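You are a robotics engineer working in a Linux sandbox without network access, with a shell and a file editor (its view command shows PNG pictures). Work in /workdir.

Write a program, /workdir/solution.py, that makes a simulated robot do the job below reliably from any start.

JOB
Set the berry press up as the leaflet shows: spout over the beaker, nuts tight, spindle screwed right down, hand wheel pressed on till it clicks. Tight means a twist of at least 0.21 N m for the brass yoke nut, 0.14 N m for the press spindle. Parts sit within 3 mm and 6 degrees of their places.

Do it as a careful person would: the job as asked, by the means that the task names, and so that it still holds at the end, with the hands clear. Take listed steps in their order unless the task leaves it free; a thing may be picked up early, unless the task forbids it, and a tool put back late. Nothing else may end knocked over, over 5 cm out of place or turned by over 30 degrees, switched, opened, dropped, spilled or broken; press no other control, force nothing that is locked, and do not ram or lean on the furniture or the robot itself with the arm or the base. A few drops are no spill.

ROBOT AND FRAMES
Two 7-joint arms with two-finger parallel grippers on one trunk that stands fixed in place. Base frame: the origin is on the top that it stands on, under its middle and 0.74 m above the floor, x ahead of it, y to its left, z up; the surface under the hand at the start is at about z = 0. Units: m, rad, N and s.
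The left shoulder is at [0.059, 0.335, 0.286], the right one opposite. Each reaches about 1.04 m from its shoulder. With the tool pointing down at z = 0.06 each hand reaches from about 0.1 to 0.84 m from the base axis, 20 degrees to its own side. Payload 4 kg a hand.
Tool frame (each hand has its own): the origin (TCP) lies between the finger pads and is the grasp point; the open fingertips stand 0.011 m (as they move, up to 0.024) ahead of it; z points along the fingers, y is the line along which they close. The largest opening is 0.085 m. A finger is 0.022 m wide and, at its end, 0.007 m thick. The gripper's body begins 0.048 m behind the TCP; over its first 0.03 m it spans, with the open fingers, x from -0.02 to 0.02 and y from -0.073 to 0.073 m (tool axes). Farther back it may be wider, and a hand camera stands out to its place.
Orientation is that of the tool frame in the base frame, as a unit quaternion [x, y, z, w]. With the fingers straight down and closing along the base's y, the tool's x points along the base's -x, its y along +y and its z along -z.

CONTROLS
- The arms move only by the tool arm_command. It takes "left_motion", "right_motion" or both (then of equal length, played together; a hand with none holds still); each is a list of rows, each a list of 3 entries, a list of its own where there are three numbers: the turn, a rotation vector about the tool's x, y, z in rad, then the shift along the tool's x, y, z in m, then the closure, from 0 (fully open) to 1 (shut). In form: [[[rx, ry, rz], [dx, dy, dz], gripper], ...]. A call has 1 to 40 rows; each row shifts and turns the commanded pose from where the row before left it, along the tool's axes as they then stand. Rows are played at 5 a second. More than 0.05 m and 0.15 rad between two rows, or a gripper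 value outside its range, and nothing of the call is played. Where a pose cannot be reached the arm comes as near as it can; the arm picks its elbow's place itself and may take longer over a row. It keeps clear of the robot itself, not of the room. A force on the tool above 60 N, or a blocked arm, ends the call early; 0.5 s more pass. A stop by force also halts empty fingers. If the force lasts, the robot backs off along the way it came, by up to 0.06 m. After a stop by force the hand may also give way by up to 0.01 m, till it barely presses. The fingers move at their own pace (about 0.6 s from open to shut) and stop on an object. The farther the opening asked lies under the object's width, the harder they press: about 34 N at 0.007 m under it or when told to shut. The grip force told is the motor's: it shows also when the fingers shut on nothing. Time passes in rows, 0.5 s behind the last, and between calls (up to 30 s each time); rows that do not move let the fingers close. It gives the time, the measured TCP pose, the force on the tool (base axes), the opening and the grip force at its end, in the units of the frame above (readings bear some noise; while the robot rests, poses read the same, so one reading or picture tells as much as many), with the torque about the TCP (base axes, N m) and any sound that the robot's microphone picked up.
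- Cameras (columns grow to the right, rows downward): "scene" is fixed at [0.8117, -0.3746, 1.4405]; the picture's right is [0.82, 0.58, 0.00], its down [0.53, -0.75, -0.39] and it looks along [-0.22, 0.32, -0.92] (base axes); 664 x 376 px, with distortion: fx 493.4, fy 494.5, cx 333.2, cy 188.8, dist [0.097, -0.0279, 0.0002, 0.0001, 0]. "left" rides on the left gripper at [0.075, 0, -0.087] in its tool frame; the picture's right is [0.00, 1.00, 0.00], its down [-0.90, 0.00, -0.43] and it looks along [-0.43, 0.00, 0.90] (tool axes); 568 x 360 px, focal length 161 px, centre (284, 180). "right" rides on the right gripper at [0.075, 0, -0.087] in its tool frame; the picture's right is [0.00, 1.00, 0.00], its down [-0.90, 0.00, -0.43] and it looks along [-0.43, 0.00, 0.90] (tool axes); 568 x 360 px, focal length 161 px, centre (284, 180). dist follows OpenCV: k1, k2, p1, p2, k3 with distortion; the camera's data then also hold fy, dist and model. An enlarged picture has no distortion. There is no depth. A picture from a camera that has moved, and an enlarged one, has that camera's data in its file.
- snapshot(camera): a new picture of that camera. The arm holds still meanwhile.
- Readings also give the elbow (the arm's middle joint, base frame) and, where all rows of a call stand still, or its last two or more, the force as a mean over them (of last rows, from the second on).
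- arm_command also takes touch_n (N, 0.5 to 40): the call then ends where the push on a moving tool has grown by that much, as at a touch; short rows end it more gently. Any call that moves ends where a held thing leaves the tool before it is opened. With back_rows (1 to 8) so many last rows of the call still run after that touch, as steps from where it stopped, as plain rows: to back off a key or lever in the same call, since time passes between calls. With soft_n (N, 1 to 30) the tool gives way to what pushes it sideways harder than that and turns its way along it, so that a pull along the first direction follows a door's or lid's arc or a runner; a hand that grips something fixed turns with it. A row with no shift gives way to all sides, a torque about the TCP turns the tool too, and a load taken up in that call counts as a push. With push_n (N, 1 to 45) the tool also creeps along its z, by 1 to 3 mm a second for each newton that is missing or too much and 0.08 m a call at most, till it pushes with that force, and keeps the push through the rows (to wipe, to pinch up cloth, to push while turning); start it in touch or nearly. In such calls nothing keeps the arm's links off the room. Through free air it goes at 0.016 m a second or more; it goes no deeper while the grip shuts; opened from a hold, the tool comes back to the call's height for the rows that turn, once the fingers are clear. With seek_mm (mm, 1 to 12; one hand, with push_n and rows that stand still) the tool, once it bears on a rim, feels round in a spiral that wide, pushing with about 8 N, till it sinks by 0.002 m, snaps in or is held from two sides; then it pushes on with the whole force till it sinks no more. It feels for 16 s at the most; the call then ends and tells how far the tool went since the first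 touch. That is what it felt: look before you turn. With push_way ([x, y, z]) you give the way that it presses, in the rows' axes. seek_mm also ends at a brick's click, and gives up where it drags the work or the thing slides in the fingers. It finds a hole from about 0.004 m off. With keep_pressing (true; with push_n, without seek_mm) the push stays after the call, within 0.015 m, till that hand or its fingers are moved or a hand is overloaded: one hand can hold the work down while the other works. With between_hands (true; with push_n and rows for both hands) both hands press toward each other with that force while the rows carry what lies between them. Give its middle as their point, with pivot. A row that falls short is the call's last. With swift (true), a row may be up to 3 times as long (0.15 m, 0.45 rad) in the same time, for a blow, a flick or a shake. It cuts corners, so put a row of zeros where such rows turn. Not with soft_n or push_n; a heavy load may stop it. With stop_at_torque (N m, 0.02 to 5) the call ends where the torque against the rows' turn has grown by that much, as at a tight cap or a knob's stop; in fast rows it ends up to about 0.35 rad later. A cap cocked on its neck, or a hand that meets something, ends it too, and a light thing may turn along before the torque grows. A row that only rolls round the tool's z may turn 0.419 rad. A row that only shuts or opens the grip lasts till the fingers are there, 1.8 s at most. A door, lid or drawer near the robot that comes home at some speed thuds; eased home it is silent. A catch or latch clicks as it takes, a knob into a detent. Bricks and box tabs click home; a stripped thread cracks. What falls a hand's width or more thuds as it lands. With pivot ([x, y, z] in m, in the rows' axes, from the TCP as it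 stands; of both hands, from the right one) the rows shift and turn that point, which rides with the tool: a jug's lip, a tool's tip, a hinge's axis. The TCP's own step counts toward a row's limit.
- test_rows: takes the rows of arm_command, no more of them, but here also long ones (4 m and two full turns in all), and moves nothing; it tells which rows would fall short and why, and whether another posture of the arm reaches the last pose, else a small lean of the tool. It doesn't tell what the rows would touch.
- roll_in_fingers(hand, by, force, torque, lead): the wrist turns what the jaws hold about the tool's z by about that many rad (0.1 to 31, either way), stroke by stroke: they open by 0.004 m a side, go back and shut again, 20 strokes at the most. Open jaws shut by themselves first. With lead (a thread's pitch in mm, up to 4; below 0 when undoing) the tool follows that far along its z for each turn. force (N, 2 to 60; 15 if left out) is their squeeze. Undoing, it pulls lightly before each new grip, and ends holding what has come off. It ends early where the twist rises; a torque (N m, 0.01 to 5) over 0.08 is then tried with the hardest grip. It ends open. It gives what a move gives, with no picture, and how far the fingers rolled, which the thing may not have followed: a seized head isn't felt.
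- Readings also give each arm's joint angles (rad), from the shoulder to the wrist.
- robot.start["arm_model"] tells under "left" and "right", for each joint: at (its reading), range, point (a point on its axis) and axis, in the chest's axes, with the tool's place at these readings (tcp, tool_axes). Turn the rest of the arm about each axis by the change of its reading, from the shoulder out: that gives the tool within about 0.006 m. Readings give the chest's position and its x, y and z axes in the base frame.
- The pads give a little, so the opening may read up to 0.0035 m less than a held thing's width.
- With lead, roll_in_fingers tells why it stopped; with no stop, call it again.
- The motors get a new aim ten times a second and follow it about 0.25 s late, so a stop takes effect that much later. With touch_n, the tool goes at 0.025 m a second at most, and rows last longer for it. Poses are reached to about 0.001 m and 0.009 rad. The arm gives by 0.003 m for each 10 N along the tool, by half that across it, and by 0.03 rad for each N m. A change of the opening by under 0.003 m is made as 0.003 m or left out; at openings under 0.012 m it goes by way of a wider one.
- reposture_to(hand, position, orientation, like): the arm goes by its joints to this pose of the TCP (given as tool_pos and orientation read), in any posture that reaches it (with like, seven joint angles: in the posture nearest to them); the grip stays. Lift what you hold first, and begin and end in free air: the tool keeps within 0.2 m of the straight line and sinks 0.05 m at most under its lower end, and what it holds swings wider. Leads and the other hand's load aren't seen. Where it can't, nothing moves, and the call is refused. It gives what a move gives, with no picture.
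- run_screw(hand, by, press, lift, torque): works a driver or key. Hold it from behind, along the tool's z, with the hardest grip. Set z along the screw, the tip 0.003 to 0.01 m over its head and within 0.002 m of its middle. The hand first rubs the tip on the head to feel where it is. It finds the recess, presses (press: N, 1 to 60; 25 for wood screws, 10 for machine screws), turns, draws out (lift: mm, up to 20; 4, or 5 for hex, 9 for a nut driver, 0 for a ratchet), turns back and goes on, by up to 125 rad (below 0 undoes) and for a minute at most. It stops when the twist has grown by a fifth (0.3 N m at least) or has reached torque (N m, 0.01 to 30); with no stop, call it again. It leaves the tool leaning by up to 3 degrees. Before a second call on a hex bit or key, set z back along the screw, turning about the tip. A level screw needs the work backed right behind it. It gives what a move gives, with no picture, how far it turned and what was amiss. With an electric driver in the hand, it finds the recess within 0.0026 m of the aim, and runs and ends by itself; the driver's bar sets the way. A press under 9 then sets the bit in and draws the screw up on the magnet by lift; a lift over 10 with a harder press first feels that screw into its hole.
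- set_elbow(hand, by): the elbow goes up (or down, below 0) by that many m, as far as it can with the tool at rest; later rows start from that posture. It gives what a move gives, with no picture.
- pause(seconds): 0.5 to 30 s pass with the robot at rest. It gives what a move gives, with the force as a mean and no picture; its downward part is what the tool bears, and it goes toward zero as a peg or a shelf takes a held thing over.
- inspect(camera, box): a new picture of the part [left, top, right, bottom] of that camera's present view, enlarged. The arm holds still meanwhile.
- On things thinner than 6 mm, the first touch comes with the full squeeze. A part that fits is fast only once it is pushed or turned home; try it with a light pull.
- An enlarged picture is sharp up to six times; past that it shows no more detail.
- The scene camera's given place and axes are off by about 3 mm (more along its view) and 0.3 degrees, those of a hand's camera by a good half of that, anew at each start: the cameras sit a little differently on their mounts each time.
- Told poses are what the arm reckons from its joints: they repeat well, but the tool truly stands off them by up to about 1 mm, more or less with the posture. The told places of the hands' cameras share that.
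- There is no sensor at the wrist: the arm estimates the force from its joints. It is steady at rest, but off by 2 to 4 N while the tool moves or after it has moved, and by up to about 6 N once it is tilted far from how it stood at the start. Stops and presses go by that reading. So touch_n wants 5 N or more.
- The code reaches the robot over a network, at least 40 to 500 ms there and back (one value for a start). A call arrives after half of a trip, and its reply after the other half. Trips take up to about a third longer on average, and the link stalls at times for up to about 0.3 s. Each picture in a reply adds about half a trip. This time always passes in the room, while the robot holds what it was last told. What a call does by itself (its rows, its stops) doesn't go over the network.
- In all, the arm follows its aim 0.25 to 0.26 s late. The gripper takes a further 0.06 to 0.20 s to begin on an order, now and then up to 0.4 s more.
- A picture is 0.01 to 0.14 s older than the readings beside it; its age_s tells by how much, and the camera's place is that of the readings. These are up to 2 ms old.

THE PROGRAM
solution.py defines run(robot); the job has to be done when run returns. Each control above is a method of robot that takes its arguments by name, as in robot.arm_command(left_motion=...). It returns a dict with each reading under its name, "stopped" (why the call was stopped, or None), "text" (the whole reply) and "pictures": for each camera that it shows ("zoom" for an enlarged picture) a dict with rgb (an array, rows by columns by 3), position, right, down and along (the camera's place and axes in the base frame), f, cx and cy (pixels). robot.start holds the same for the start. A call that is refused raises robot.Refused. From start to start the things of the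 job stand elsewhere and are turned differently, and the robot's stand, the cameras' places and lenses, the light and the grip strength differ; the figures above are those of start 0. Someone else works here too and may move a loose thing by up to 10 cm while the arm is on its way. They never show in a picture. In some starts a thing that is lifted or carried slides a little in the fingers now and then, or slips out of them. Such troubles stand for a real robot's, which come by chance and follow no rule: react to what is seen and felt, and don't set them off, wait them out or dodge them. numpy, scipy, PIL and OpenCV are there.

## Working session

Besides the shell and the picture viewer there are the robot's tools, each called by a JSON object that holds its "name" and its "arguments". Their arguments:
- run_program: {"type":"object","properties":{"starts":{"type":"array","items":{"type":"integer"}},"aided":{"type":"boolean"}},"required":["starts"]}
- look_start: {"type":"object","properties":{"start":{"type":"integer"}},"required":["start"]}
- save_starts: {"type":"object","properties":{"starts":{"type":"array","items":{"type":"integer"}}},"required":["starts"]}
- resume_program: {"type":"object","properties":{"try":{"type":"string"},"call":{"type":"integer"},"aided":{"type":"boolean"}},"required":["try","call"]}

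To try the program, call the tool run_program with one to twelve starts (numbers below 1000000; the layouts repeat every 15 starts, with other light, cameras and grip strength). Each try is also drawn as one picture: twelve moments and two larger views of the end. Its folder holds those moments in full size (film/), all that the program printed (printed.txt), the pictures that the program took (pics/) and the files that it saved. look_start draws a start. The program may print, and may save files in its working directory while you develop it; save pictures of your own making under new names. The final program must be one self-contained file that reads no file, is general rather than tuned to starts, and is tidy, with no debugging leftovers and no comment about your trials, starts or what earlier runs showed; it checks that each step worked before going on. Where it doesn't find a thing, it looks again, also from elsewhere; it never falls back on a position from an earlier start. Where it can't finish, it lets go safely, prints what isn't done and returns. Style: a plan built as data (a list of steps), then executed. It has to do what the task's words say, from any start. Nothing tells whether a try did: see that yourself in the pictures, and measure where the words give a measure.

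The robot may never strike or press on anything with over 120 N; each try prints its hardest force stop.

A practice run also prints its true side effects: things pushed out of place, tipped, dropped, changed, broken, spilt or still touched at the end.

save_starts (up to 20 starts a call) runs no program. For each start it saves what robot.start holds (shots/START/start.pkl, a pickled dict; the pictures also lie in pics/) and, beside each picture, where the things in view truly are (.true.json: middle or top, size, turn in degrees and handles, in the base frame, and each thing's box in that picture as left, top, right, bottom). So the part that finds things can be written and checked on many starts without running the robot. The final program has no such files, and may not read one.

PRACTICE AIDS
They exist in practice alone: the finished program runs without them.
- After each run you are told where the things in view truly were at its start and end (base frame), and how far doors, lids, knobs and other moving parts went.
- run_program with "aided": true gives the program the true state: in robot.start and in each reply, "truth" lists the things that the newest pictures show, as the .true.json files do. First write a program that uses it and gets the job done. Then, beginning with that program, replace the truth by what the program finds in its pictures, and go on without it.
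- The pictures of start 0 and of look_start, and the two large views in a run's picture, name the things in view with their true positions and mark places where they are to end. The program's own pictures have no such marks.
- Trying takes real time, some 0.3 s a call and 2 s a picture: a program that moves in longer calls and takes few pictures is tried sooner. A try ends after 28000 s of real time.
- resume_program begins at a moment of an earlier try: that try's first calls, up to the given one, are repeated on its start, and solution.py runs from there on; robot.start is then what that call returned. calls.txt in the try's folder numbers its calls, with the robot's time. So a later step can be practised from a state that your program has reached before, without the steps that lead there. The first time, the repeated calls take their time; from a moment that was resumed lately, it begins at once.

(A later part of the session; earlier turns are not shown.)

{"name": "run_program", "arguments": {"starts": [58,59,60,61,62,63,64,65,66,67,68,69], "aided": true}}

```text
start 58: the program ran to its end; ended at 609 s after 354 calls; force stops 0; side effects: berry nut is still touched; picture: runs/025_start58/film.png
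truly, at the start (base frame, m): berry press frame middle [0.492, 0.064, 0.116], turned 98.0 degrees; juice beaker middle [0.427, -0.214, 0.028], turned 61.0 degrees; juice pan middle [0.183, -0.104, 0.016], turned 172.0 degrees; currant basket middle [0.707, 0.0, 0.038], turned 178.0 degrees; press plate middle [0.672, -0.213, 0.014], turned 161.0 degrees; pressure block middle [0.842, 0.131, 0.015], turned 121.0 degrees; press yoke middle [0.184, 0.237, 0.011], turned -96.0 degrees; brass yoke nut middle [0.354, -0.012, 0.009], turned 176.0 degrees; brass yoke nut middle [0.354, 0.096, 0.009], turned 158.0 degrees; press spindle middle [0.731, 0.095, 0.015], turned -50.0 degrees; black hand wheel middle [0.846, -0.009, 0.014], turned 172.0 degrees; press leaflet middle [0.486, 0.316, 0.133], turned 1.0 degrees; spindle holder middle [0.68, 0.1, 0.02], turned 0.0 degrees
truly, at the end (base frame, m): berry press frame middle [0.491, 0.065, 0.116], turned 98.0 degrees; juice beaker middle [0.544, 0.073, 0.042], turned 70.0 degrees; juice pan middle [0.469, 0.062, 0.094], turned 97.0 degrees; currant basket middle [0.456, 0.06, 0.127], turned 81.0 degrees; press plate middle [0.456, 0.06, 0.153], turned -160.0 degrees; pressure block middle [0.456, 0.059, 0.166], turned 99.0 degrees; press yoke middle [0.457, 0.061, 0.211], turned -82.0 degrees; brass yoke nut middle [0.445, 0.137, 0.231], turned -85.0 degrees; brass yoke nut middle [0.354, 0.096, 0.009], turned 158.0 degrees; press spindle middle [0.731, 0.095, 0.015], turned -50.0 degrees; black hand wheel middle [0.846, -0.009, 0.014], turned 172.0 degrees; press leaflet middle [0.486, 0.316, 0.133], turned 1.0 degrees; spindle holder middle [0.68, 0.1, 0.02], turned 0.0 degrees
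1   the left arm met something on its way: stopped in row 2 (left hand): the force on the tool changed by as much as was asked; the commanded pose now lies on the row's line, as far along as the tool got
1   the juice pan does not seem to sit in its place
7   the left arm met something on its way: stopped in row 3 (left hand): the arm was blocked (upper arm on something outside); the commanded pose is now the measured one
7   the left arm met something on its way: stopped in row 3 (left hand): the arm was blocked (upper arm on something outside); the commanded pose is now the measured one
7   the left arm has no free route
7   the left arm has no free route
7   the left arm has no free route
7   the left arm has no free route
7   the left arm has no free route
7   the left arm has no free route
7 stopped: 8 attempts failed
7 could not bring the hands clear: the left arm has no free route

start 59: the program ran to its end; ended at 1275 s after 443 calls; force stops 0; side effects: none; picture: runs/025_start59/film.png
truly, at the start (base frame, m): berry press frame middle [0.49, 0.015, 0.116], turned 180.0 degrees; juice beaker middle [0.628, 0.083, 0.028], turned 177.0 degrees; juice pan middle [0.866, -0.005, 0.016], turned -80.0 degrees; currant basket middle [0.302, 0.104, 0.038], turned -8.0 degrees; press plate middle [0.134, 0.088, 0.014], turned -28.0 degrees; pressure block middle [0.147, -0.006, 0.015], turned 175.0 degrees; press yoke middle [0.637, -0.149, 0.011], turned -8.0 degrees; brass yoke nut middle [0.646, -0.062, 0.009], turned 139.0 degrees; brass yoke nut middle [0.437, -0.133, 0.009], turned 72.0 degrees; press spindle middle [0.293, -0.102, 0.018], turned 29.0 degrees; black hand wheel middle [0.184, -0.188, 0.014], turned -146.0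 degrees; press leaflet middle [0.484, -0.307, 0.133], turned 177.0 degrees; spindle holder middle [0.32, -0.1, 0.02], turned -180.0 degrees
truly, at the end (base frame, m): berry press frame middle [0.49, 0.015, 0.116], turned 180.0 degrees; juice beaker middle [0.49, 0.068, 0.042], turned 116.0 degrees; juice pan middle [0.49, -0.007, 0.094], turned 180.0 degrees; currant basket middle [0.49, -0.021, 0.127], turned -53.0 degrees; press plate middle [0.49, -0.02, 0.153], turned -28.0 degrees; pressure block middle [0.49, -0.019, 0.166], turned 175.0 degrees; press yoke middle [0.489, -0.02, 0.211], turned 0.0 degrees; brass yoke nut middle [0.568, -0.02, 0.224], turned 71.0 degrees; brass yoke nut middle [0.412, -0.02, 0.224], turned 80.0 degrees; press spindle middle [0.489, -0.02, 0.231], turned 141.0 degrees; black hand wheel middle [0.489, -0.02, 0.276], turned -72.0 degrees; press leaflet middle [0.484, -0.307, 0.133], turned 177.0 degrees; spindle holder middle [0.32, -0.1, 0.02], turned 180.0 degrees
8   the nut is not where it was seen

start 60: the program ran to its end; ended at 1390 s after 558 calls; force stops 0; side effects: none; picture: runs/025_start60/film.png
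truly, at the start (base frame, m): berry press frame middle [0.516, -0.018, 0.116], turned -1.0 degrees; juice beaker middle [0.255, -0.109, 0.028], turned -170.0 degrees; juice pan middle [0.214, 0.044, 0.016], turned -167.0 degrees; currant basket middle [0.486, -0.195, 0.038], turned 44.0 degrees; press plate middle [0.645, -0.179, 0.014], turned -62.0 degrees; pressure block middle [0.535, 0.131, 0.015], turned -34.0 degrees; press yoke middle [0.2, 0.251, 0.011], turned 5.0 degrees; brass yoke nut middle [0.361, -0.004, 0.009], turned -129.0 degrees; brass yoke nut middle [0.437, 0.119, 0.009], turned -179.0 degrees; press spindle middle [0.72, 0.145, 0.011], turned -117.0 degrees; black hand wheel middle [0.929, 0.08, 0.014], turned -128.0 degrees; press leaflet middle [0.548, 0.319, 0.133], turned 0.0 degrees; spindle holder middle [0.744, 0.039, 0.02], turned 1.0 degrees
truly, at the end (base frame, m): berry press frame middle [0.516, -0.018, 0.116], turned -1.0 degrees; juice beaker middle [0.514, -0.07, 0.042], turned 173.0 degrees; juice pan middle [0.516, 0.003, 0.094], turned -1.0 degrees; currant basket middle [0.517, 0.017, 0.127], turned 89.0 degrees; press plate middle [0.518, 0.017, 0.153], turned -49.0 degrees; pressure block middle [0.517, 0.018, 0.166], turned -55.0 degrees; press yoke middle [0.517, 0.018, 0.211], turned -1.0 degrees; brass yoke nut middle [0.595, 0.015, 0.224], turned -50.0 degrees; brass yoke nut middle [0.439, 0.018, 0.224], turned 81.0 degrees; press spindle middle [0.517, 0.018, 0.231], turned 120.0 degrees; black hand wheel middle [0.517, 0.018, 0.276], turned -144.0 degrees; press leaflet middle [0.548, 0.319, 0.133], turned 0.0 degrees
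2   the basket is not where it was seen
2   the basket slipped out of the fingers
10   the spindle slipped out of the fingers

start 61: the program ran to its end; ended at 1144 s after 399 calls; force stops 0; side effects: none; picture: runs/025_start61/film.png
truly, at the start (base frame, m): berry press frame middle [0.485, 0.031, 0.116], turned -177.0 degrees; juice beaker middle [0.567, -0.13, 0.028], turned 42.0 degrees; juice pan middle [0.18, -0.139, 0.016], turned -36.0 degrees; currant basket middle [0.518, -0.233, 0.038], turned 87.0 degrees; press plate middle [0.681, -0.274, 0.014], turned 3.0 degrees; pressure block middle [0.741, -0.152, 0.015], turned -91.0 degrees; press yoke middle [0.161, 0.125, 0.011], turned -8.0 degrees; brass yoke nut middle [0.372, -0.122, 0.009], turned -55.0 degrees; brass yoke nut middle [0.334, 0.037, 0.009], turned -179.0 degrees; press spindle middle [0.728, 0.094, 0.015], turned 176.0 degrees; black hand wheel middle [0.918, 0.1, 0.014], turned -165.0 degrees; press leaflet middle [0.51, 0.309, 0.133], turned 0.0 degrees; spindle holder middle [0.728, 0.041, 0.02], turned 25.0 degrees
truly, at the end (base frame, m): berry press frame middle [0.485, 0.031, 0.116], turned -177.0 degrees; juice beaker middle [0.483, 0.084, 0.042], turned 90.0 degrees; juice pan middle [0.487, 0.01, 0.094], turned -177.0 degrees; currant basket middle [0.487, -0.004, 0.127], turned 90.0 degrees; press plate middle [0.487, -0.004, 0.153], turned 36.0 degrees; pressure block middle [0.486, -0.004, 0.166], turned -73.0 degrees; press yoke middle [0.488, -0.004, 0.211], turned 3.0 degrees; brass yoke nut middle [0.565, 0.0, 0.224], turned -16.0 degrees; brass yoke nut middle [0.409, -0.008, 0.224], turned 69.0 degrees; press spindle middle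 [0.488, -0.004, 0.231], turned -42.0 degrees; black hand wheel middle [0.488, -0.004, 0.276], turned 168.0 degrees; press leaflet middle [0.51, 0.309, 0.133], turned 0.0 degrees

start 62: the program ran to its end; ended at 1189 s after 416 calls; force stops 0; side effects: none; picture: runs/025_start62/film.png
truly, at the start (base frame, m): berry press frame middle [0.464, 0.054, 0.116], turned -174.0 degrees; juice beaker middle [0.714, 0.082, 0.028], turned -34.0 degrees; juice pan middle [0.859, -0.075, 0.016], turned -172.0 degrees; currant basket middle [0.384, 0.222, 0.038], turned 111.0 degrees; press plate middle [0.068, 0.106, 0.014], turned -86.0 degrees; pressure block middle [0.175, 0.025, 0.015], turned -43.0 degrees; press yoke middle [0.58, -0.116, 0.011], turned 2.0 degrees; brass yoke nut middle [0.634, 0.106, 0.009], turned 5.0 degrees; brass yoke nut middle [0.667, 0.008, 0.009], turned 60.0 degrees; press spindle middle [0.261, -0.006, 0.011], turned 150.0 degrees; black hand wheel middle [0.162, -0.189, 0.014], turned 83.0 degrees; press leaflet middle [0.498, -0.3, 0.133], turned -179.0 degrees; spindle holder middle [0.32, -0.1, 0.02], turned 180.0 degrees
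truly, at the end (base frame, m): berry press frame middle [0.464, 0.054, 0.116], turned -174.0 degrees; juice beaker middle [0.458, 0.106, 0.042], turned -86.0 degrees; juice pan middle [0.465, 0.032, 0.094], turned -175.0 degrees; currant basket middle [0.467, 0.019, 0.127], turned 57.0 degrees; press plate middle [0.467, 0.02, 0.153], turned 145.0 degrees; pressure block middle [0.468, 0.02, 0.166], turned -83.0 degrees; press yoke middle [0.467, 0.02, 0.211], turned 5.0 degrees; brass yoke nut middle [0.39, 0.012, 0.224], turned -41.0 degrees; brass yoke nut middle [0.545, 0.027, 0.224], turned 57.0 degrees; press spindle middle [0.467, 0.02, 0.231], turned 127.0 degrees; black hand wheel middle [0.467, 0.02, 0.276], turned 178.0 degrees; press leaflet middle [0.498, -0.3, 0.133], turned -179.0 degrees; spindle holder middle [0.32, -0.1, 0.02], turned 180.0 degrees
0   the beaker is not where it was seen

start 63: the program ran to its end; ended at 400 s after 259 calls; force stops 0; side effects: none; picture: runs/025_start63/film.png
truly, at the start (base frame, m): berry press frame middle [0.59, 0.015, 0.116], turned 180.0 degrees; juice beaker middle [0.817, 0.038, 0.028], turned -162.0 degrees; juice pan middle [0.938, -0.008, 0.016], turned -11.0 degrees; currant basket middle [0.373, 0.063, 0.038], turned -84.0 degrees; press plate middle [0.501, 0.185, 0.014], turned 106.0 degrees; pressure block middle [0.28, 0.121, 0.015], turned 76.0 degrees; press yoke middle [0.597, -0.157, 0.011], turned -160.0 degrees; brass yoke nut middle [0.722, 0.092, 0.009], turned 6.0 degrees; brass yoke nut middle [0.761, -0.136, 0.009], turned 107.0 degrees; press spindle middle [0.385, -0.159, 0.011], turned 94.0 degrees; black hand wheel middle [0.266, -0.188, 0.014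], turned 91.0 degrees; press leaflet middle [0.59, -0.321, 0.133], turned 179.0 degrees; spindle holder middle [0.42, -0.1, 0.02], turned 180.0 degrees
truly, at the end (base frame, m): berry press frame middle [0.59, 0.015, 0.116], turned 180.0 degrees; juice beaker middle [0.591, 0.068, 0.042], turned 153.0 degrees; juice pan middle [0.591, -0.006, 0.094], turned 180.0 degrees; currant basket middle [0.59, -0.02, 0.127], turned -129.0 degrees; press plate middle [0.59, -0.02, 0.153], turned 91.0 degrees; pressure block middle [0.59, -0.02, 0.166], turned 46.0 degrees; press yoke middle [0.634, -0.148, 0.011], turned -160.0 degrees; brass yoke nut middle [0.722, 0.092, 0.009], turned 6.0 degrees; brass yoke nut middle [0.761, -0.136, 0.009], turned 107.0 degrees; press spindle middle [0.385, -0.159, 0.011], turned 94.0 degrees; black hand wheel middle [0.266, -0.188, 0.014], turned 91.0 degrees; press leaflet middle [0.59, -0.321, 0.133], turned 179.0 degrees; spindle holder middle [0.42, -0.1, 0.02], turned 180.0 degrees
5   the yoke is not where it was seen
5   the right arm met something on its way: stopped in row 4 (right hand): the arm was blocked (upper arm on something outside); the commanded pose is now the measured one
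5   the right arm met something on its way: stopped in row 9 (right hand): the arm was blocked; the commanded pose is now the measured one
5   the right arm met something on its way: stopped in row 3 (right hand): the arm was blocked; the commanded pose is now the measured one
5   the right arm met something on its way: stopped in row 3 (right hand): the arm was blocked (upper arm on something outside); the commanded pose is now the measured one
5   the right arm met something on its way: stopped in row 2 (right hand): the arm was blocked; the commanded pose is now the measured one
5   the right arm met something on its way: stopped in row 3 (right hand): the arm was blocked; the commanded pose is now the measured one
5   the right arm met something on its way: stopped in row 3 (right hand): the arm was blocked (upper arm on something outside); the commanded pose is now the measured one
5 stopped: 8 attempts failed
5 could not bring the hands clear: the right arm met something on its way: stopped in row 3 (right hand): the arm was blocked (upper arm on something outside); the commanded pose is now the measured one

start 64: the program ran to its end; ended at 17 s after 7 calls; force stops 0; side effects: none; picture: runs/025_start64/film.png
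truly, at the start (base frame, m): berry press frame middle [0.427, -0.058, 0.116], turned -101.0 degrees; juice beaker middle [0.205, -0.002, 0.028], turned -65.0 degrees; juice pan middle [0.354, 0.276, 0.016], turned -102.0 degrees; currant basket middle [0.189, -0.197, 0.038], turned -137.0 degrees; press plate middle [0.212, -0.347, 0.014], turned -143.0 degrees; pressure block middle [0.393, -0.366, 0.015], turned -90.0 degrees; press yoke middle [0.603, 0.257, 0.011], turned 117.0 degrees; brass yoke nut middle [0.289, 0.041, 0.009], turned 95.0 degrees; brass yoke nut middle [0.443, 0.122, 0.009], turned -39.0 degrees; press spindle middle [0.488, -0.263, 0.015], turned -44.0 degrees; black hand wheel middle [0.534, -0.4, 0.014], turned -83.0 degrees; press leaflet middle [0.669, -0.093, 0.133], turned -88.0 degrees; spindle holder middle [0.45, -0.23, 0.02], turned -90.0 degrees
truly, at the end (base frame, m): berry press frame middle [0.427, -0.058, 0.116], turned -101.0 degrees; juice beaker middle [0.205, -0.002, 0.028], turned -65.0 degrees; juice pan middle [0.354, 0.276, 0.016], turned -102.0 degrees; currant basket middle [0.189, -0.197, 0.038], turned -137.0 degrees; press plate middle [0.212, -0.347, 0.014], turned -143.0 degrees; pressure block middle [0.393, -0.366, 0.015], turned -90.0 degrees; press yoke middle [0.603, 0.257, 0.011], turned 117.0 degrees; brass yoke nut middle [0.289, 0.041, 0.009], turned 95.0 degrees; brass yoke nut middle [0.443, 0.122, 0.009], turned -39.0 degrees; press spindle middle [0.488, -0.263, 0.015], turned -44.0 degrees; black hand wheel middle [0.534, -0.4, 0.014], turned -83.0 degrees; press leaflet middle [0.669, -0.093, 0.133], turned -88.0 degrees; spindle holder middle [0.45, -0.23, 0.02], turned -90.0 degrees
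None stopped: the right arm has no free route
None could not bring the hands clear: the right arm has no free route

start 65: the program ran to its end; ended at 1184 s after 453 calls; force stops 0; side effects: none; picture: runs/025_start65/film.png
truly, at the start (base frame, m): berry press frame middle [0.49, -0.045, 0.116], turned -3.0 degrees; juice beaker middle [0.387, -0.198, 0.028], turned 132.0 degrees; juice pan middle [0.217, 0.038, 0.016], turned 175.0 degrees; currant basket middle [0.718, -0.102, 0.038], turned -85.0 degrees; press plate middle [0.749, -0.224, 0.014], turned -144.0 degrees; pressure block middle [0.556, 0.12, 0.015], turned 71.0 degrees; press yoke middle [0.275, 0.151, 0.011], turned -3.0 degrees; brass yoke nut middle [0.342, 0.002, 0.009], turned 111.0 degrees; brass yoke nut middle [0.411, 0.121, 0.009], turned 71.0 degrees; press spindle middle [0.716, -0.011, 0.01], turned -95.0 degrees; black hand wheel middle [0.796, 0.124, 0.014], turned -162.0 degrees; press leaflet middle [0.44, 0.311, 0.133], turned 2.0 degrees; spindle holder middle [0.68, 0.1, 0.02], turned 0.0 degrees
truly, at the end (base frame, m): berry press frame middle [0.49, -0.045, 0.116], turned -3.0 degrees; juice beaker middle [0.487, -0.097, 0.042], turned 115.0 degrees; juice pan middle [0.49, -0.023, 0.094], turned -3.0 degrees; currant basket middle [0.491, -0.009, 0.127], turned -133.0 degrees; press plate middle [0.492, -0.01, 0.153], turned -117.0 degrees; pressure block middle [0.492, -0.009, 0.166], turned 98.0 degrees; press yoke middle [0.492, -0.01, 0.211], turned -2.0 degrees; brass yoke nut middle [0.413, -0.006, 0.224], turned 43.0 degrees; brass yoke nut middle [0.569, -0.013, 0.224], turned -19.0 degrees; press spindle middle [0.492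, -0.01, 0.231], turned 73.0 degrees; black hand wheel middle [0.492, -0.01, 0.276], turned -179.0 degrees; press leaflet middle [0.44, 0.311, 0.133], turned 2.0 degrees
8   the nut slipped out of the fingers

start 66: the program ran to its end; ended at 779 s after 478 calls; force stops 0; side effects: none; picture: runs/025_start66/film.png
truly, at the start (base frame, m): berry press frame middle [0.499, 0.01, 0.116], turned -171.0 degrees; juice beaker middle [0.459, -0.217, 0.028], turned -113.0 degrees; juice pan middle [0.21, -0.119, 0.016], turned -96.0 degrees; currant basket middle [0.717, -0.016, 0.038], turned -66.0 degrees; press plate middle [0.615, -0.161, 0.014], turned -25.0 degrees; pressure block middle [0.836, -0.107, 0.015], turned -35.0 degrees; press yoke middle [0.229, 0.196, 0.011], turned -70.0 degrees; brass yoke nut middle [0.344, 0.016, 0.009], turned -152.0 degrees; brass yoke nut middle [0.344, -0.056, 0.009], turned -149.0 degrees; press spindle middle [0.744, 0.174, 0.011], turned -75.0 degrees; black hand wheel middle [0.879, 0.068, 0.014], turned -59.0 degrees; press leaflet middle [0.524, 0.316, 0.133], turned 0.0 degrees; spindle holder middle [0.68, 0.1, 0.02], turned 0.0 degrees
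truly, at the end (base frame, m): berry press frame middle [0.499, 0.01, 0.116], turned -171.0 degrees; juice beaker middle [0.492, 0.062, 0.042], turned -38.0 degrees; juice pan middle [0.502, -0.012, 0.094], turned -171.0 degrees; currant basket middle [0.505, -0.024, 0.127], turned -45.0 degrees; press plate middle [0.505, -0.024, 0.153], turned -2.0 degrees; pressure block middle [0.505, -0.023, 0.166], turned -14.0 degrees; press yoke middle [0.128, 0.123, 0.011], turned -66.0 degrees; brass yoke nut middle [0.344, 0.016, 0.009], turned -152.0 degrees; brass yoke nut middle [0.344, -0.056, 0.009], turned -149.0 degrees; press spindle middle [0.744, 0.174, 0.011], turned -75.0 degrees; black hand wheel middle [0.879, 0.068, 0.014], turned -59.0 degrees; press leaflet middle [0.524, 0.316, 0.133], turned 0.0 degrees
5   the yoke is not where it was seen
5   the yoke slipped out of the fingers
5   the yoke is not where it was seen
5   the yoke is not where it was seen
5   the yoke is not where it was seen
5   the yoke is not where it was seen
5   the yoke is not where it was seen
5   the yoke is not where it was seen
5 stopped: 8 attempts failed

start 67: the program ran to its end; ended at 1139 s after 403 calls; force stops 0; side effects: none; picture: runs/025_start67/film.png
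truly, at the start (base frame, m): berry press frame middle [0.515, -0.11, 0.116], turned 95.0 degrees; juice beaker middle [0.287, -0.109, 0.028], turned 149.0 degrees; juice pan middle [0.137, -0.042, 0.016], turned 166.0 degrees; currant basket middle [0.477, 0.099, 0.038], turned 46.0 degrees; press plate middle [0.75, -0.201, 0.014], turned -157.0 degrees; pressure block middle [0.82, -0.098, 0.015], turned -67.0 degrees; press yoke middle [0.308, 0.152, 0.011], turned 0.0 degrees; brass yoke nut middle [0.362, 0.097, 0.009], turned -81.0 degrees; brass yoke nut middle [0.255, 0.018, 0.009], turned 165.0 degrees; press spindle middle [0.725, 0.06, 0.017], turned 169.0 degrees; black hand wheel middle [0.909, 0.059, 0.014], turned 93.0 degrees; press leaflet middle [0.543, 0.3, 0.133], turned 3.0 degrees; spindle holder middle [0.707, 0.026, 0.02], turned 15.0 degrees
truly, at the end (base frame, m): berry press frame middle [0.515, -0.11, 0.116], turned 95.0 degrees; juice beaker middle [0.568, -0.106, 0.042], turned 123.0 degrees; juice pan middle [0.493, -0.112, 0.094], turned 94.0 degrees; currant basket middle [0.481, -0.113, 0.127], turned 7.0 degrees; press plate middle [0.48, -0.113, 0.153], turned -152.0 degrees; pressure block middle [0.48, -0.113, 0.166], turned -62.0 degrees; press yoke middle [0.48, -0.113, 0.211], turned -85.0 degrees; brass yoke nut middle [0.487, -0.191, 0.224], turned -146.0 degrees; brass yoke nut middle [0.474, -0.035, 0.224], turned 121.0 degrees; press spindle middle [0.48, -0.113, 0.231], turned -42.0 degrees; black hand wheel middle [0.48, -0.113, 0.276], turned 68.0 degrees; press leaflet middle [0.543, 0.3, 0.133], turned 3.0 degrees

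start 68: the program ran to its end; ended at 1085 s after 390 calls; force stops 0; side effects: none; picture: runs/025_start68/film.png
truly, at the start (base frame, m): berry press frame middle [0.512, -0.052, 0.116], turned -3.0 degrees; juice beaker middle [0.665, 0.175, 0.028], turned 68.0 degrees; juice pan middle [0.884, 0.048, 0.016], turned -10.0 degrees; currant basket middle [0.332, 0.156, 0.038], turned 54.0 degrees; press plate middle [0.308, 0.027, 0.014], turned -92.0 degrees; pressure block middle [0.15, -0.019, 0.015], turned -10.0 degrees; press yoke middle [0.752, -0.128, 0.011], turned 180.0 degrees; brass yoke nut middle [0.647, 0.091, 0.009], turned -84.0 degrees; brass yoke nut middle [0.727, -0.065, 0.009], turned 64.0 degrees; press spindle middle [0.323, -0.044, 0.01], turned -57.0 degrees; black hand wheel middle [0.174, -0.135, 0.014], turned 14.0 degrees; press leaflet middle [0.478, -0.296, 0.133], turned 174.0 degrees; spindle holder middle [0.32, -0.1, 0.02], turned -180.0 degrees
truly, at the end (base frame, m): berry press frame middle [0.512, -0.052, 0.116], turned -3.0 degrees; juice beaker middle [0.509, -0.105, 0.042], turned 5.0 degrees; juice pan middle [0.512, -0.03, 0.094], turned -3.0 degrees; currant basket middle [0.513, -0.016, 0.127], turned 6.0 degrees; press plate middle [0.513, -0.016, 0.153], turned -105.0 degrees; pressure block middle [0.514, -0.016, 0.166], turned 1.0 degrees; press yoke middle [0.513, -0.017, 0.211], turned 177.0 degrees; brass yoke nut middle [0.435, -0.013, 0.224], turned -95.0 degrees; brass yoke nut middle [0.591, -0.02, 0.224], turned 37.0 degrees; press spindle middle [0.513, -0.017, 0.231], turned 109.0 degrees; black hand wheel middle [0.513, -0.017, 0.276], turned 101.0 degrees; press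 leaflet middle [0.478, -0.296, 0.133], turned 174.0 degrees; spindle holder middle [0.32, -0.1, 0.02], turned -180.0 degrees

start 69: the program ran to its end; ended at 1071 s after 370 calls; force stops 0; side effects: none; picture: runs/025_start69/film.png
truly, at the start (base frame, m): berry press frame middle [0.342, -0.076, 0.116], turned -92.0 degrees; juice beaker middle [0.185, 0.008, 0.028], turned 154.0 degrees; juice pan middle [0.271, 0.279, 0.016], turned -21.0 degrees; currant basket middle [0.15, -0.107, 0.038], turned -94.0 degrees; press plate middle [0.316, -0.253, 0.014], turned 83.0 degrees; pressure block middle [0.47, -0.344, 0.015], turned 136.0 degrees; press yoke middle [0.463, 0.255, 0.011], turned -100.0 degrees; brass yoke nut middle [0.321, 0.141, 0.009], turned 103.0 degrees; brass yoke nut middle [0.382, 0.098, 0.009], turned -164.0 degrees; press spindle middle [0.503, -0.183, 0.015], turned 75.0 degrees; black hand wheel middle [0.616, -0.369, 0.014], turned -44.0 degrees; spindle holder middle [0.45, -0.23, 0.02], turned -90.0 degrees; press leaflet middle [0.664, -0.07, 0.133], turned -89.0 degrees
truly, at the end (base frame, m): berry press frame middle [0.342, -0.076, 0.116], turned -92.0 degrees; juice beaker middle [0.289, -0.074, 0.042], turned 99.0 degrees; juice pan middle [0.364, -0.076, 0.094], turned -91.0 degrees; currant basket middle [0.378, -0.077, 0.127], turned -95.0 degrees; press plate middle [0.377, -0.077, 0.153], turned 96.0 degrees; pressure block middle [0.378, -0.076, 0.166], turned 170.0 degrees; press yoke middle [0.377, -0.078, 0.211], turned -92.0 degrees; brass yoke nut middle [0.375, -0.155, 0.224], turned 32.0 degrees; brass yoke nut middle [0.379, 0.001, 0.224], turned -176.0 degrees; press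 spindle middle [0.377, -0.078, 0.231], turned 150.0 degrees; black hand wheel middle [0.377, -0.078, 0.276], turned 59.0 degrees
```

```bash
cd /workdir; grep -h FINAL runs/025_*/log.txt; grep -il "leant" runs/025_*/log.txt; grep -i "leant" runs/025_*/log.txt | cut -c1-250 | head -20; cat dev/lg.sh; cat runs/025_start64/log.txt | cut -c1-300; cat runs/025_start64/calls.txt | cut -c1-200
```

```text
[353  608.4] FINAL bea 0.8/-1 pan 0.7/1/-1d bas 0.4/1 pla 0.4/0 blo 1.2/0 yok 1.1/0 nut 0.6/7 nut 100.4/-216 spi 276.9/-216 t91 whe 395.7/-262
[442 1273.9] FINAL bea 0.0/-1 pan 0.5/1/0d bas 1.0/1 pla 0.0/0 blo 1.0/0 yok 1.0/0 nut 0.0/-1 nut 0.0/-1 spi 1.0/0 whe 1.0/1
[557 1390.0] FINAL bea 1.5/-1 pan 0.6/1/0d bas 0.4/1 pla 1.4/0 blo 1.1/0 yok 1.1/0 nut 0.7/-1 nut 0.5/-1 spi 1.1/0 whe 1.1/1
[398 1143.8] FINAL bea 0.8/-1 pan 1.0/0/0d bas 0.2/0 pla 0.2/-0 blo 0.8/-0 yok 1.2/-0 nut 0.3/-1 nut 0.1/-1 spi 1.2/-0 whe 1.2/0
[415 1188.1] FINAL bea 0.8/-0 pan 1.4/1/-1d bas 0.7/1 pla 1.0/0 blo 0.9/0 yok 1.0/0 nut 1.0/-0 nut 0.4/-0 spi 1.0/0 whe 1.0/1
[258  399.7] FINAL bea 1.0/-1 pan 1.1/1/0d bas 0.0/1 pla 0.0/0 blo 0.0/0 yok 135.4/-200 nut 124.3/-216 nut 148.7/-216 spi 247.7/-220 t84 whe 365.0/-262
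[  6   17.1] FINAL bea 176.1/-15 pan 351.0/-78/-1d bas 302.8/-88 pla 376.7/-139 blo 309.0/-151 yok 351.5/-200 nut 189.5/-216 nut 115.0/-216 spi 200.1/-216 t91 whe 343.1/-262
[452 1183.5] FINAL bea 1.0/-0 pan 1.2/1/0d bas 1.3/1 pla 0.2/0 blo 1.1/0 yok 0.2/0 nut 0.9/-0 nut 1.3/-0 spi 0.2/0 whe 0.2/1
[477  779.0] FINAL bea 1.3/-1 pan 0.8/1/0d bas 0.8/1 pla 0.8/0 blo 1.7/0 yok 404.4/-200 t180 nut 98.7/-216 nut 85.6/-216 spi 311.1/-220 t84 whe 385.8/-262
[402 1138.6] FINAL bea 0.7/-1 pan 0.6/1/-1d bas 0.9/1 pla 0.1/0 blo 0.1/0 yok 0.1/0 nut 0.3/-1 nut 0.8/-1 spi 0.1/0 whe 0.1/1
[389 1085.1] FINAL bea 0.2/-0 pan 1.2/1/0d bas 1.3/1 pla 1.3/0 blo 1.1/0 yok 0.8/0 nut 0.9/-0 nut 1.3/-0 spi 0.8/0 whe 0.8/1
[369 1071.1] FINAL bea 0.2/-0 pan 0.9/1/1d bas 1.0/1 pla 0.2/0 blo 1.6/0 yok 0.8/0 nut 0.8/-0 nut 0.8/-0 spi 0.8/0 whe 0.8/1
runs/025_start58/log.txt
runs/025_start63/log.txt
runs/025_start58/log.txt:[289  482.5]   said roll_in_fingers l the left upper arm leant on something, up to 64 N | hardest press of base, trunk or arm so far: 61 N | stops so far: 1 | stopped: the arm was blocked (upper arm on something outside) | fi
runs/025_start58/log.txt:[290  490.7]   said arm_command l the left upper arm leant on something, up to 53 N | hardest press of base, trunk or arm so far: 61 N | stops so far: 1 F [0.5, -1.1, 0.1] z 0.2513
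runs/025_start58/log.txt:[291  492.3]   said arm_command l the left upper arm leant on something, up to 57 N | hardest press of base, trunk or arm so far: 61 N | stops so far: 2 | stopped in row 3 (left hand): the arm was blocked (upper arm on someth
runs/025_start58/log.txt:[292  493.4]   said set_elbow l left hand out of reach, approached as far as the arm can: row 1 | the left upper arm leant on something, up to 7 N | hardest press of base, trunk or arm so far: 61 N | stops so far: 2 F [-0.5, 
runs/025_start58/log.txt:[337  566.7]   said roll_in_fingers l the left upper arm leant on something, up to 47 N | hardest press of base, trunk or arm so far: 61 N | stops so far: 3 | stopped: the arm was blocked (upper arm on something outside) | fi
runs/025_start58/log.txt:[338  575.5]   said arm_command l the left upper arm leant on something, up to 17 N | hardest press of base, trunk or arm so far: 61 N | stops so far: 3 F [0.1, -0.7, -0.4] z 0.2513
runs/025_start58/log.txt:[339  576.8]   said arm_command l the left upper arm leant on something, up to 49 N | hardest press of base, trunk or arm so far: 61 N | stops so far: 4 | stopped in row 3 (left hand): the arm was blocked (upper arm on someth
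runs/025_start58/log.txt:[340  577.8]   said set_elbow l left hand out of reach, approached as far as the arm can: row 1 | the left upper arm leant on something, up to 14 N | hardest press of base, trunk or arm so far: 61 N | stops so far: 4 F [2.9, 
runs/025_start58/log.txt:[341  580.0]   said set_elbow l left hand out of reach, approached as far as the arm can: row 1 | the left upper arm leant on something, up to 14 N | hardest press of base, trunk or arm so far: 61 N | stops so far: 4 F [2.9, 
runs/025_start58/log.txt:[342  582.2]   said set_elbow l left hand out of reach, approached as far as the arm can: row 1 | the left upper arm leant on something, up to 15 N | hardest press of base, trunk or arm so far: 61 N | stops so far: 4 F [2.8, 
runs/025_start58/log.txt:[343  584.5]   said set_elbow l left hand out of reach, approached as far as the arm can: row 1 | the left upper arm leant on something, up to 15 N | hardest press of base, trunk or arm so far: 61 N | stops so far: 4 F [3.2, 
runs/025_start58/log.txt:[344  586.6]   said set_elbow l left hand out of reach, approached as far as the arm can: row 1 | the left upper arm leant on something, up to 15 N | hardest press of base, trunk or arm so far: 61 N | stops so far: 4 F [2.8, 
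runs/025_start58/log.txt:[345  588.8]   said set_elbow l left hand out of reach, approached as far as the arm can: row 1 | the left upper arm leant on something, up to 15 N | hardest press of base, trunk or arm so far: 61 N | stops so far: 4 F [3.0, 
runs/025_start58/log.txt:[346  590.9]   said set_elbow l left hand out of reach, approached as far as the arm can: row 1 | the left upper arm leant on something, up to 15 N | hardest press of base, trunk or arm so far: 61 N | stops so far: 4 F [2.9, 
runs/025_start58/log.txt:[347  593.1]   said set_elbow l left hand out of reach, approached as far as the arm can: row 1 | the left upper arm leant on something, up to 15 N | hardest press of base, trunk or arm so far: 61 N | stops so far: 4 F [3.0, 
runs/025_start58/log.txt:[348  595.3]   said set_elbow l left hand out of reach, approached as far as the arm can: row 1 | the left upper arm leant on something, up to 15 N | hardest press of base, trunk or arm so far: 61 N | stops so far: 4 F [2.9, 
runs/025_start58/log.txt:[349  597.5]   said set_elbow l left hand out of reach, approached as far as the arm can: row 1 | the left upper arm leant on something, up to 15 N | hardest press of base, trunk or arm so far: 61 N | stops so far: 4 F [2.7, 
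runs/025_start58/log.txt:[350  599.7]   said set_elbow l left hand out of reach, approached as far as the arm can: row 1 | the left upper arm leant on something, up to 15 N | hardest press of base, trunk or arm so far: 61 N | stops so far: 4 F [2.8, 
runs/025_start58/log.txt:[351  601.8]   said set_elbow l left hand out of reach, approached as far as the arm can: row 1 | the left upper arm leant on something, up to 15 N | hardest press of base, trunk or arm so far: 61 N | stops so far: 4 F [2.7, 
runs/025_start58/log.txt:[352  603.9]   said set_elbow l left hand out of reach, approached as far as the arm can: row 1 | the left upper arm leant on something, up to 15 N | hardest press of base, trunk or arm so far: 61 N | stops so far: 4 F [2.6, 
#!/bin/bash
# lg.sh RUN FROM_CALL TO_CALL
awk -v a=$2 -v b=$3 '{ if (match($0,/^\[ *[0-9]+/)) n=substr($0,2,RLENGTH-1)+0; if (n>=a && n<=b) print }' /workdir/runs/$1/log.txt | cut -c1-${4:-175} | grep -v "sank\|File \|~~~\|\^^^\|^$\|raise \|^    \|\]      \|<run_path>\|PRINT done"
[  3   10.6]   said set_elbow r right hand out of reach, approached as far as the arm can: row 1 F [-0.1, 0.4, -0.1] z 0.2974
[  4   13.4]   said set_elbow r right hand out of reach, approached as far as the arm can: row 1 F [0.0, 0.2, -0.1] z 0.2975
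[  4   14.6] PRINT stopped: the right arm has no free route
[  4   14.6]   at travel < rest < get_ready < run r [ 0.501 -0.21   0.298 -0.002  0.002  3.144] q [ 0.12  0.38 -0.22  1.43  0.08  1.34  2.81]
[  5   14.6]   said set_elbow r right hand out of reach, approached as far as the arm can: row 1 F [0.1, 0.5, -0.1] z 0.2975
[  6   15.8]   said set_elbow r right hand out of reach, approached as far as the arm can: row 1 F [0.0, 0.4, -0.4] z 0.2975
[  6   17.1] PRINT could not bring the hands clear: the right arm has no free route
[  6   17.1]   at travel < rest < free_hands < run r [ 0.501 -0.21   0.298 -0.002  0.002  3.144] q [ 0.12  0.38 -0.22  1.43  0.08  1.34  2.81]
[  6   17.1] PRINT NOT done: stand the beaker in its ring
[  6   17.1] PRINT NOT done: set the pan on the frame, spout over the beaker
[  6   17.1] PRINT NOT done: set the basket in the pan
[  6   17.1] PRINT NOT done: lay the plate in the basket
[  6   17.1] PRINT NOT done: set the block on the plate
[  6   17.1] PRINT NOT done: set the yoke on the posts
[  6   17.1] PRINT NOT done: start the first nut
[  6   17.1] PRINT NOT done: tighten the first nut
[  6   17.1] PRINT NOT done: start the second nut
[  6   17.1] PRINT NOT done: tighten the second nut
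[  6   17.1] PRINT NOT done: stand the spindle in the yoke
[  6   17.1] PRINT NOT done: screw the spindle right down
[  6   17.1] PRINT NOT done: set the hand wheel on the spindle
[  6   17.1] PRINT NOT done: press the hand wheel on till it clicks
[  6   17.1] END (real 24)
[  6   17.1] FINAL bea 176.1/-15 pan 351.0/-78/-1d bas 302.8/-88 pla 376.7/-139 blo 309.0/-151 yok 351.5/-200 nut 189.5/-216 nut 115.0/-216 spi 200.1/-216 t91 whe 343.1/-262
1 4.2 s test_rows
2 10.6 s arm_command
3 13.4 s set_elbow
4 14.6 s set_elbow
5 15.8 s set_elbow
6 17.1 s set_elbow
7 17.2 s snapshot
```

```bash
cd /workdir && sed -n '/STEP 7/,$p' runs/025_start58/log.txt | cut -c1-330 | head -30; echo; sed -n '/STEP 5/,$p' runs/025_start63/log.txt | cut -c1-330 | head -40
```

```text
[280  473.4] STEP 7 tighten the first nut (real 796)
[283  475.1]   fit52 stand_over nut s=0.72 moved [-0.2  0.1  0.5] 0.0deg err [ 0.5 -0.2  0.5] tilt 0.0/0
[289  482.5]   said roll_in_fingers l the left upper arm leant on something, up to 64 N | hardest press of base, trunk or arm so far: 61 N | stops so far: 1 | stopped: the arm was blocked (upper arm on something outside) | fingers rolled: 2.81 | strokes: 2 F [3.3, 6.8, 0.2] z 0.2511
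[290  490.7]   said arm_command l the left upper arm leant on something, up to 53 N | hardest press of base, trunk or arm so far: 61 N | stops so far: 1 F [0.5, -1.1, 0.1] z 0.2513
[291  492.3]   said arm_command l the left upper arm leant on something, up to 57 N | hardest press of base, trunk or arm so far: 61 N | stops so far: 2 | stopped in row 3 (left hand): the arm was blocked (upper arm on something outside) F [0.9, -0.5, -0.6] z 0.2509
[291  493.4] PRINT   the left arm met something on its way: stopped in row 3 (left hand): the arm was blocked (upper arm on something outside); the commanded pose is now the measured one
[291  493.4]   at follow < withdraw < let_go < do < carry_out l [ 0.442  0.132  0.251 -0.013  0.031 -3.362] q [-0.24  0.58 -1.17  1.63  0.59  1.29  2.33]
[292  493.4]   said set_elbow l left hand out of reach, approached as far as the arm can: row 1 | the left upper arm leant on something, up to 7 N | hardest press of base, trunk or arm so far: 61 N | stops so far: 2 F [-0.5, -0.4, -0.7] z 0.2508
[294  498.0]   said arm_command l hardest press of base, trunk or arm so far: 61 N | stops so far: 2 F [0.2, -2.7, -0.5] z 0.3801
[296  504.9]   said arm_command r hardest press of base, trunk or arm so far: 61 N | stops so far: 2 F [0.3, 1.6, -1.5] z 0.2727
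[299  509.0]   said arm_command r hardest press of base, trunk or arm so far: 61 N | stops so far: 2 F [1.1, 1.4, -1.3] z 0.2774
[302  515.1]   said arm_command r hardest press of base, trunk or arm so far: 61 N | stops so far: 2 F [1.8, 1.0, -0.5] z 0.3793
[304  519.3]   said arm_command l hardest press of base, trunk or arm so far: 61 N | stops so far: 2 F [0.6, 0.2, 0.3] z 0.3352
[307  522.0]   said arm_command l hardest press of base, trunk or arm so far: 61 N | stops so far: 2 F [-0.4, -0.5, 0.0] z 0.3333
[310  524.7]   said arm_command l hardest press of base, trunk or arm so far: 61 N | stops so far: 2 F [-1.0, -0.7, -1.6] z 0.3087
[313  527.2]   said arm_command l hardest press of base, trunk or arm so far: 61 N | stops so far: 2 F [0.2, -2.0, -1.7] z 0.3797
[315  530.5]   said arm_command r hardest press of base, trunk or arm so far: 61 N | stops so far: 2 F [1.3, -0.7, -1.0] z 0.3324
[318  534.6]   said arm_command r hardest press of base, trunk or arm so far: 61 N | stops so far: 2 F [-0.4, 1.8, -0.2] z 0.334
[321  537.6]   said arm_command r hardest press of base, trunk or arm so far: 61 N | stops so far: 2 F [1.8, 1.0, -2.6] z 0.3336
[324  540.5]   said arm_command r hardest press of base, trunk or arm so far: 61 N | stops so far: 2 F [1.1, 0.5, -3.5] z 0.3086
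[327  543.0]   said arm_command r hardest press of base, trunk or arm so far: 61 N | stops so far: 2 F [1.7, 0.4, -1.9] z 0.3804
[328  546.6]   fit53 follow_frame press frame s=0.45 moved [-0.6  0.3  0. ] 0.5deg err [ 1.6 -1.  -0.3] yaw -0.6 tilt 0.0/0
[328  546.6] survey 54 wall [0.488  0.4453] -0.1
[328  546.6]      frame [0.4571 0.0593] err [ 0.7 -0.9 -0.3] yaw -0.2 tilt 0.0/0
[328  546.6]      yoke [0.4572 0.0615] err [0.2 0.5 0. ] yaw -0.0 tilt 0.0/0
[328  546.6]      basket [0.4564 0.0592] err [ 0.4  0.2 -0.5] tilt 0.0/0
[328  546.6]      wheel [ 0.848 -0.008] err [ 2.   1.  -0.5] tilt 0.0/0
[328  546.6]      pan [0.4563 0.0596] err [ 0.7 -0.8 -0.5] yaw -0.0 tilt 0.0/0
[328  546.6]      holder [0.68  0.101] 
[328  546.6]      plate [0.4565 0.0604] err [-0.5  1.4  0. ] tilt 0.0/0

[189  310.5] STEP 5 set the yoke on the posts (real 549)
[191  313.9] take yoke right cost 0.20 grasp [ 0.599  -0.157   0.0269 -0.     -0.      0.3427] goal [ 0.5899 -0.0207  0.2269 -0.     -0.     -0.0007]
[194  317.2]   fit37 locate yoke s=0.79 moved [-1.  -0.9 -0.1] 0.5deg err [ 1.  -0.9 -0.1] yaw 0.2 tilt 0.0/0
[196  319.6]   fit38 locate yoke s=0.45 moved [ 3.8 -2.1 -0.1] 0.1deg err [-32.2 -12.   -0.2] yaw 0.2 tilt 0.0/0
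[196  319.6] PRINT   the yoke is not where it was seen
[196  319.6]   at locate < take < do < carry_out r [ 0.598 -0.158  0.062 -0.    -0.002  0.352] q [ 0.08  0.9  -0.43  1.37  0.41  0.96 -0.25]
[234  366.7]   fit39 follow_frame press frame s=0.44 moved [0.1 0.  0. ] 0.0deg err [ 0.8  1.  -0.3] yaw -0.2 tilt 0.0/0
[234  366.7] survey 40 wall [ 0.5915 -0.463 ] -177.1
[234  366.7]      frame [ 0.5899 -0.0207] err [-0.  -0.7 -0.3] yaw -0.0 tilt 0.0/0
[234  366.7]      yoke [ 0.636 -0.148] err [ 2.  0. -0.] yaw -0.4 tilt 0.0/0
[234  366.7]      basket [ 0.5905 -0.0208] err [ 0.5 -0.8 -0.5] tilt 0.0/0
[234  366.7]      wheel [ 0.271 -0.185] err [ 5.   3.  -0.5] tilt 0.0/0
[234  366.7]      pan [ 0.5913 -0.0203] err [ 0.3 -0.8 -0.5] yaw 0.2 tilt 0.0/0
[234  366.7]      holder [ 0.42 -0.1 ] err [0. 0. 0.] yaw 0.0 tilt 0.0/0
[234  366.7]      plate [ 0.5898 -0.0198] err [-0.2  0.2  0. ] tilt 0.0/0
[234  366.7]      block [ 0.5901 -0.0204] err [ 0.1 -0.4  0.2] tilt 0.0/0
[234  366.7]      beaker [0.5912 0.0675] err [ 0.2 -0.5  0.5] tilt 0.0/0
[234  366.7]      first nut [ 0.761 -0.136] err [ 0.   0.  -0.5] tilt 0.0/0
[234  366.7]      second nut [0.724 0.092] err [ 2.   0.  -0.5] tilt 0.0/0
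[234  366.7]      spindle [ 0.3369 -0.1565] err [-0.6 -2.5 -1.2] tilt 84.7/84
[234  366.7] take yoke right cost 0.30 grasp [ 0.636  -0.148   0.0269 -0.     -0.      0.3427] goal [ 0.5899 -0.0207  0.2269 -0.     -0.     -0.0007]
[236  366.7]   said arm_command r the right upper arm leant on something, up to 27 N | stops so far: 1 | stopped in row 4 (right hand): the arm was blocked (upper arm on something outside) F [1.6, -1.6, 0.4] z 0.3281
[236  379.3] PRINT   the right arm met something on its way: stopped in row 4 (right hand): the arm was blocked (upper arm on something outside); the commanded pose is now the measured one
[236  379.3]   at follow < travel < hover < take < do < carry_out r [ 0.438 -0.294  0.328  0.002  0.008  0.064] q [-0.44  0.24 -0.68  1.57  0.15  1.39 -0.18]
[238  379.3]   said arm_command r the right upper arm leant on something, up to 25 N | stops so far: 1 F [1.2, -1.2, 2.1] z 0.3795
[246  389.7]   said arm_command r the right upper arm leant on something, up to 21 N | stops so far: 2 | stopped in row 9 (right hand): the arm was blocked F [0.4, -0.4, 1.7] z 0.3317
[246  392.4] PRINT   the right arm met something on its way: stopped in row 9 (right hand): the arm was blocked; the commanded pose is now the measured one
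[246  392.4]   at follow < travel < rest < look_round < search_table < look_again < look_again < carry_out r [ 0.504 -0.254  0.332 -0.002  0.121 -0.631] q [-0.23  0.46 -0.57  1.26  0.14  1.56 -0.94]
[248  392.4]   said arm_command r the right upper arm leant on something, up to 53 N | hardest press of base, trunk or arm so far: 43 N | stops so far: 3 | stopped in row 3 (right hand): the arm was blocked F [0.4, -1.1, 1.9] z 0.332
[248  393.6] PRINT   the right arm met something on its way: stopped in row 3 (right hand): the arm was blocked; the commanded pose is now the measured one
[248  393.6]   at follow < travel < rest < free_hands < carry_out r [ 0.498 -0.255  0.332 -0.004  0.122 -0.598] q [-0.23  0.45 -0.58  1.28  0.15  1.56 -0.91]
[250  393.6]   said arm_command r the right upper arm leant on something, up to 46 N | hardest press of base, trunk or arm so far: 43 N | stops so far: 4 | stopped in row 3 (right hand): the arm was blocked (upper arm on something outside) F [1.9, -1.0, 1.0] z 0.3332
[250  394.9] PRINT   the right arm met something on its way: stopped in row 3 (right hand): the arm was blocked (upper arm on something outside); the commanded pose is now the measured one
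[250  394.9]   at follow < travel < rest < free_hands < carry_out r [ 0.492 -0.254  0.333 -0.004  0.124 -0.552] q [-0.24  0.44 -0.59  1.29  0.15  1.56 -0.87]
[252  394.9]   said arm_command r the right upper arm leant on something, up to 51 N | hardest press of base, trunk or arm so far: 45 N | stops so far: 5 | stopped in row 2 (right hand): the arm was blocked F [2.5, -0.9, 2.3] z 0.3326
[252  396.1] PRINT   the right arm met something on its way: stopped in row 2 (right hand): the arm was blocked; the commanded pose is now the measured one
[252  396.1]   at follow < travel < rest < free_hands < carry_out r [ 0.486 -0.252  0.333 -0.003  0.128 -0.521] q [-0.25  0.43 -0.59  1.31  0.14  1.56 -0.84]
[254  396.1]   said arm_command r the right upper arm leant on something, up to 54 N | hardest press of base, trunk or arm so far: 48 N | stops so far: 6 | stopped in row 3 (right hand): the arm was blocked F [1.7, 0.1, 2.2] z 0.3322
[254  397.3] PRINT   the right arm met something on its way: stopped in row 3 (right hand): the arm was blocked; the commanded pose is now the measured one
[254  397.3]   at follow < travel < rest < free_hands < carry_out r [ 0.48  -0.253  0.332 -0.006  0.126 -0.477] q [-0.25  0.42 -0.6   1.33  0.15  1.56 -0.81]
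```

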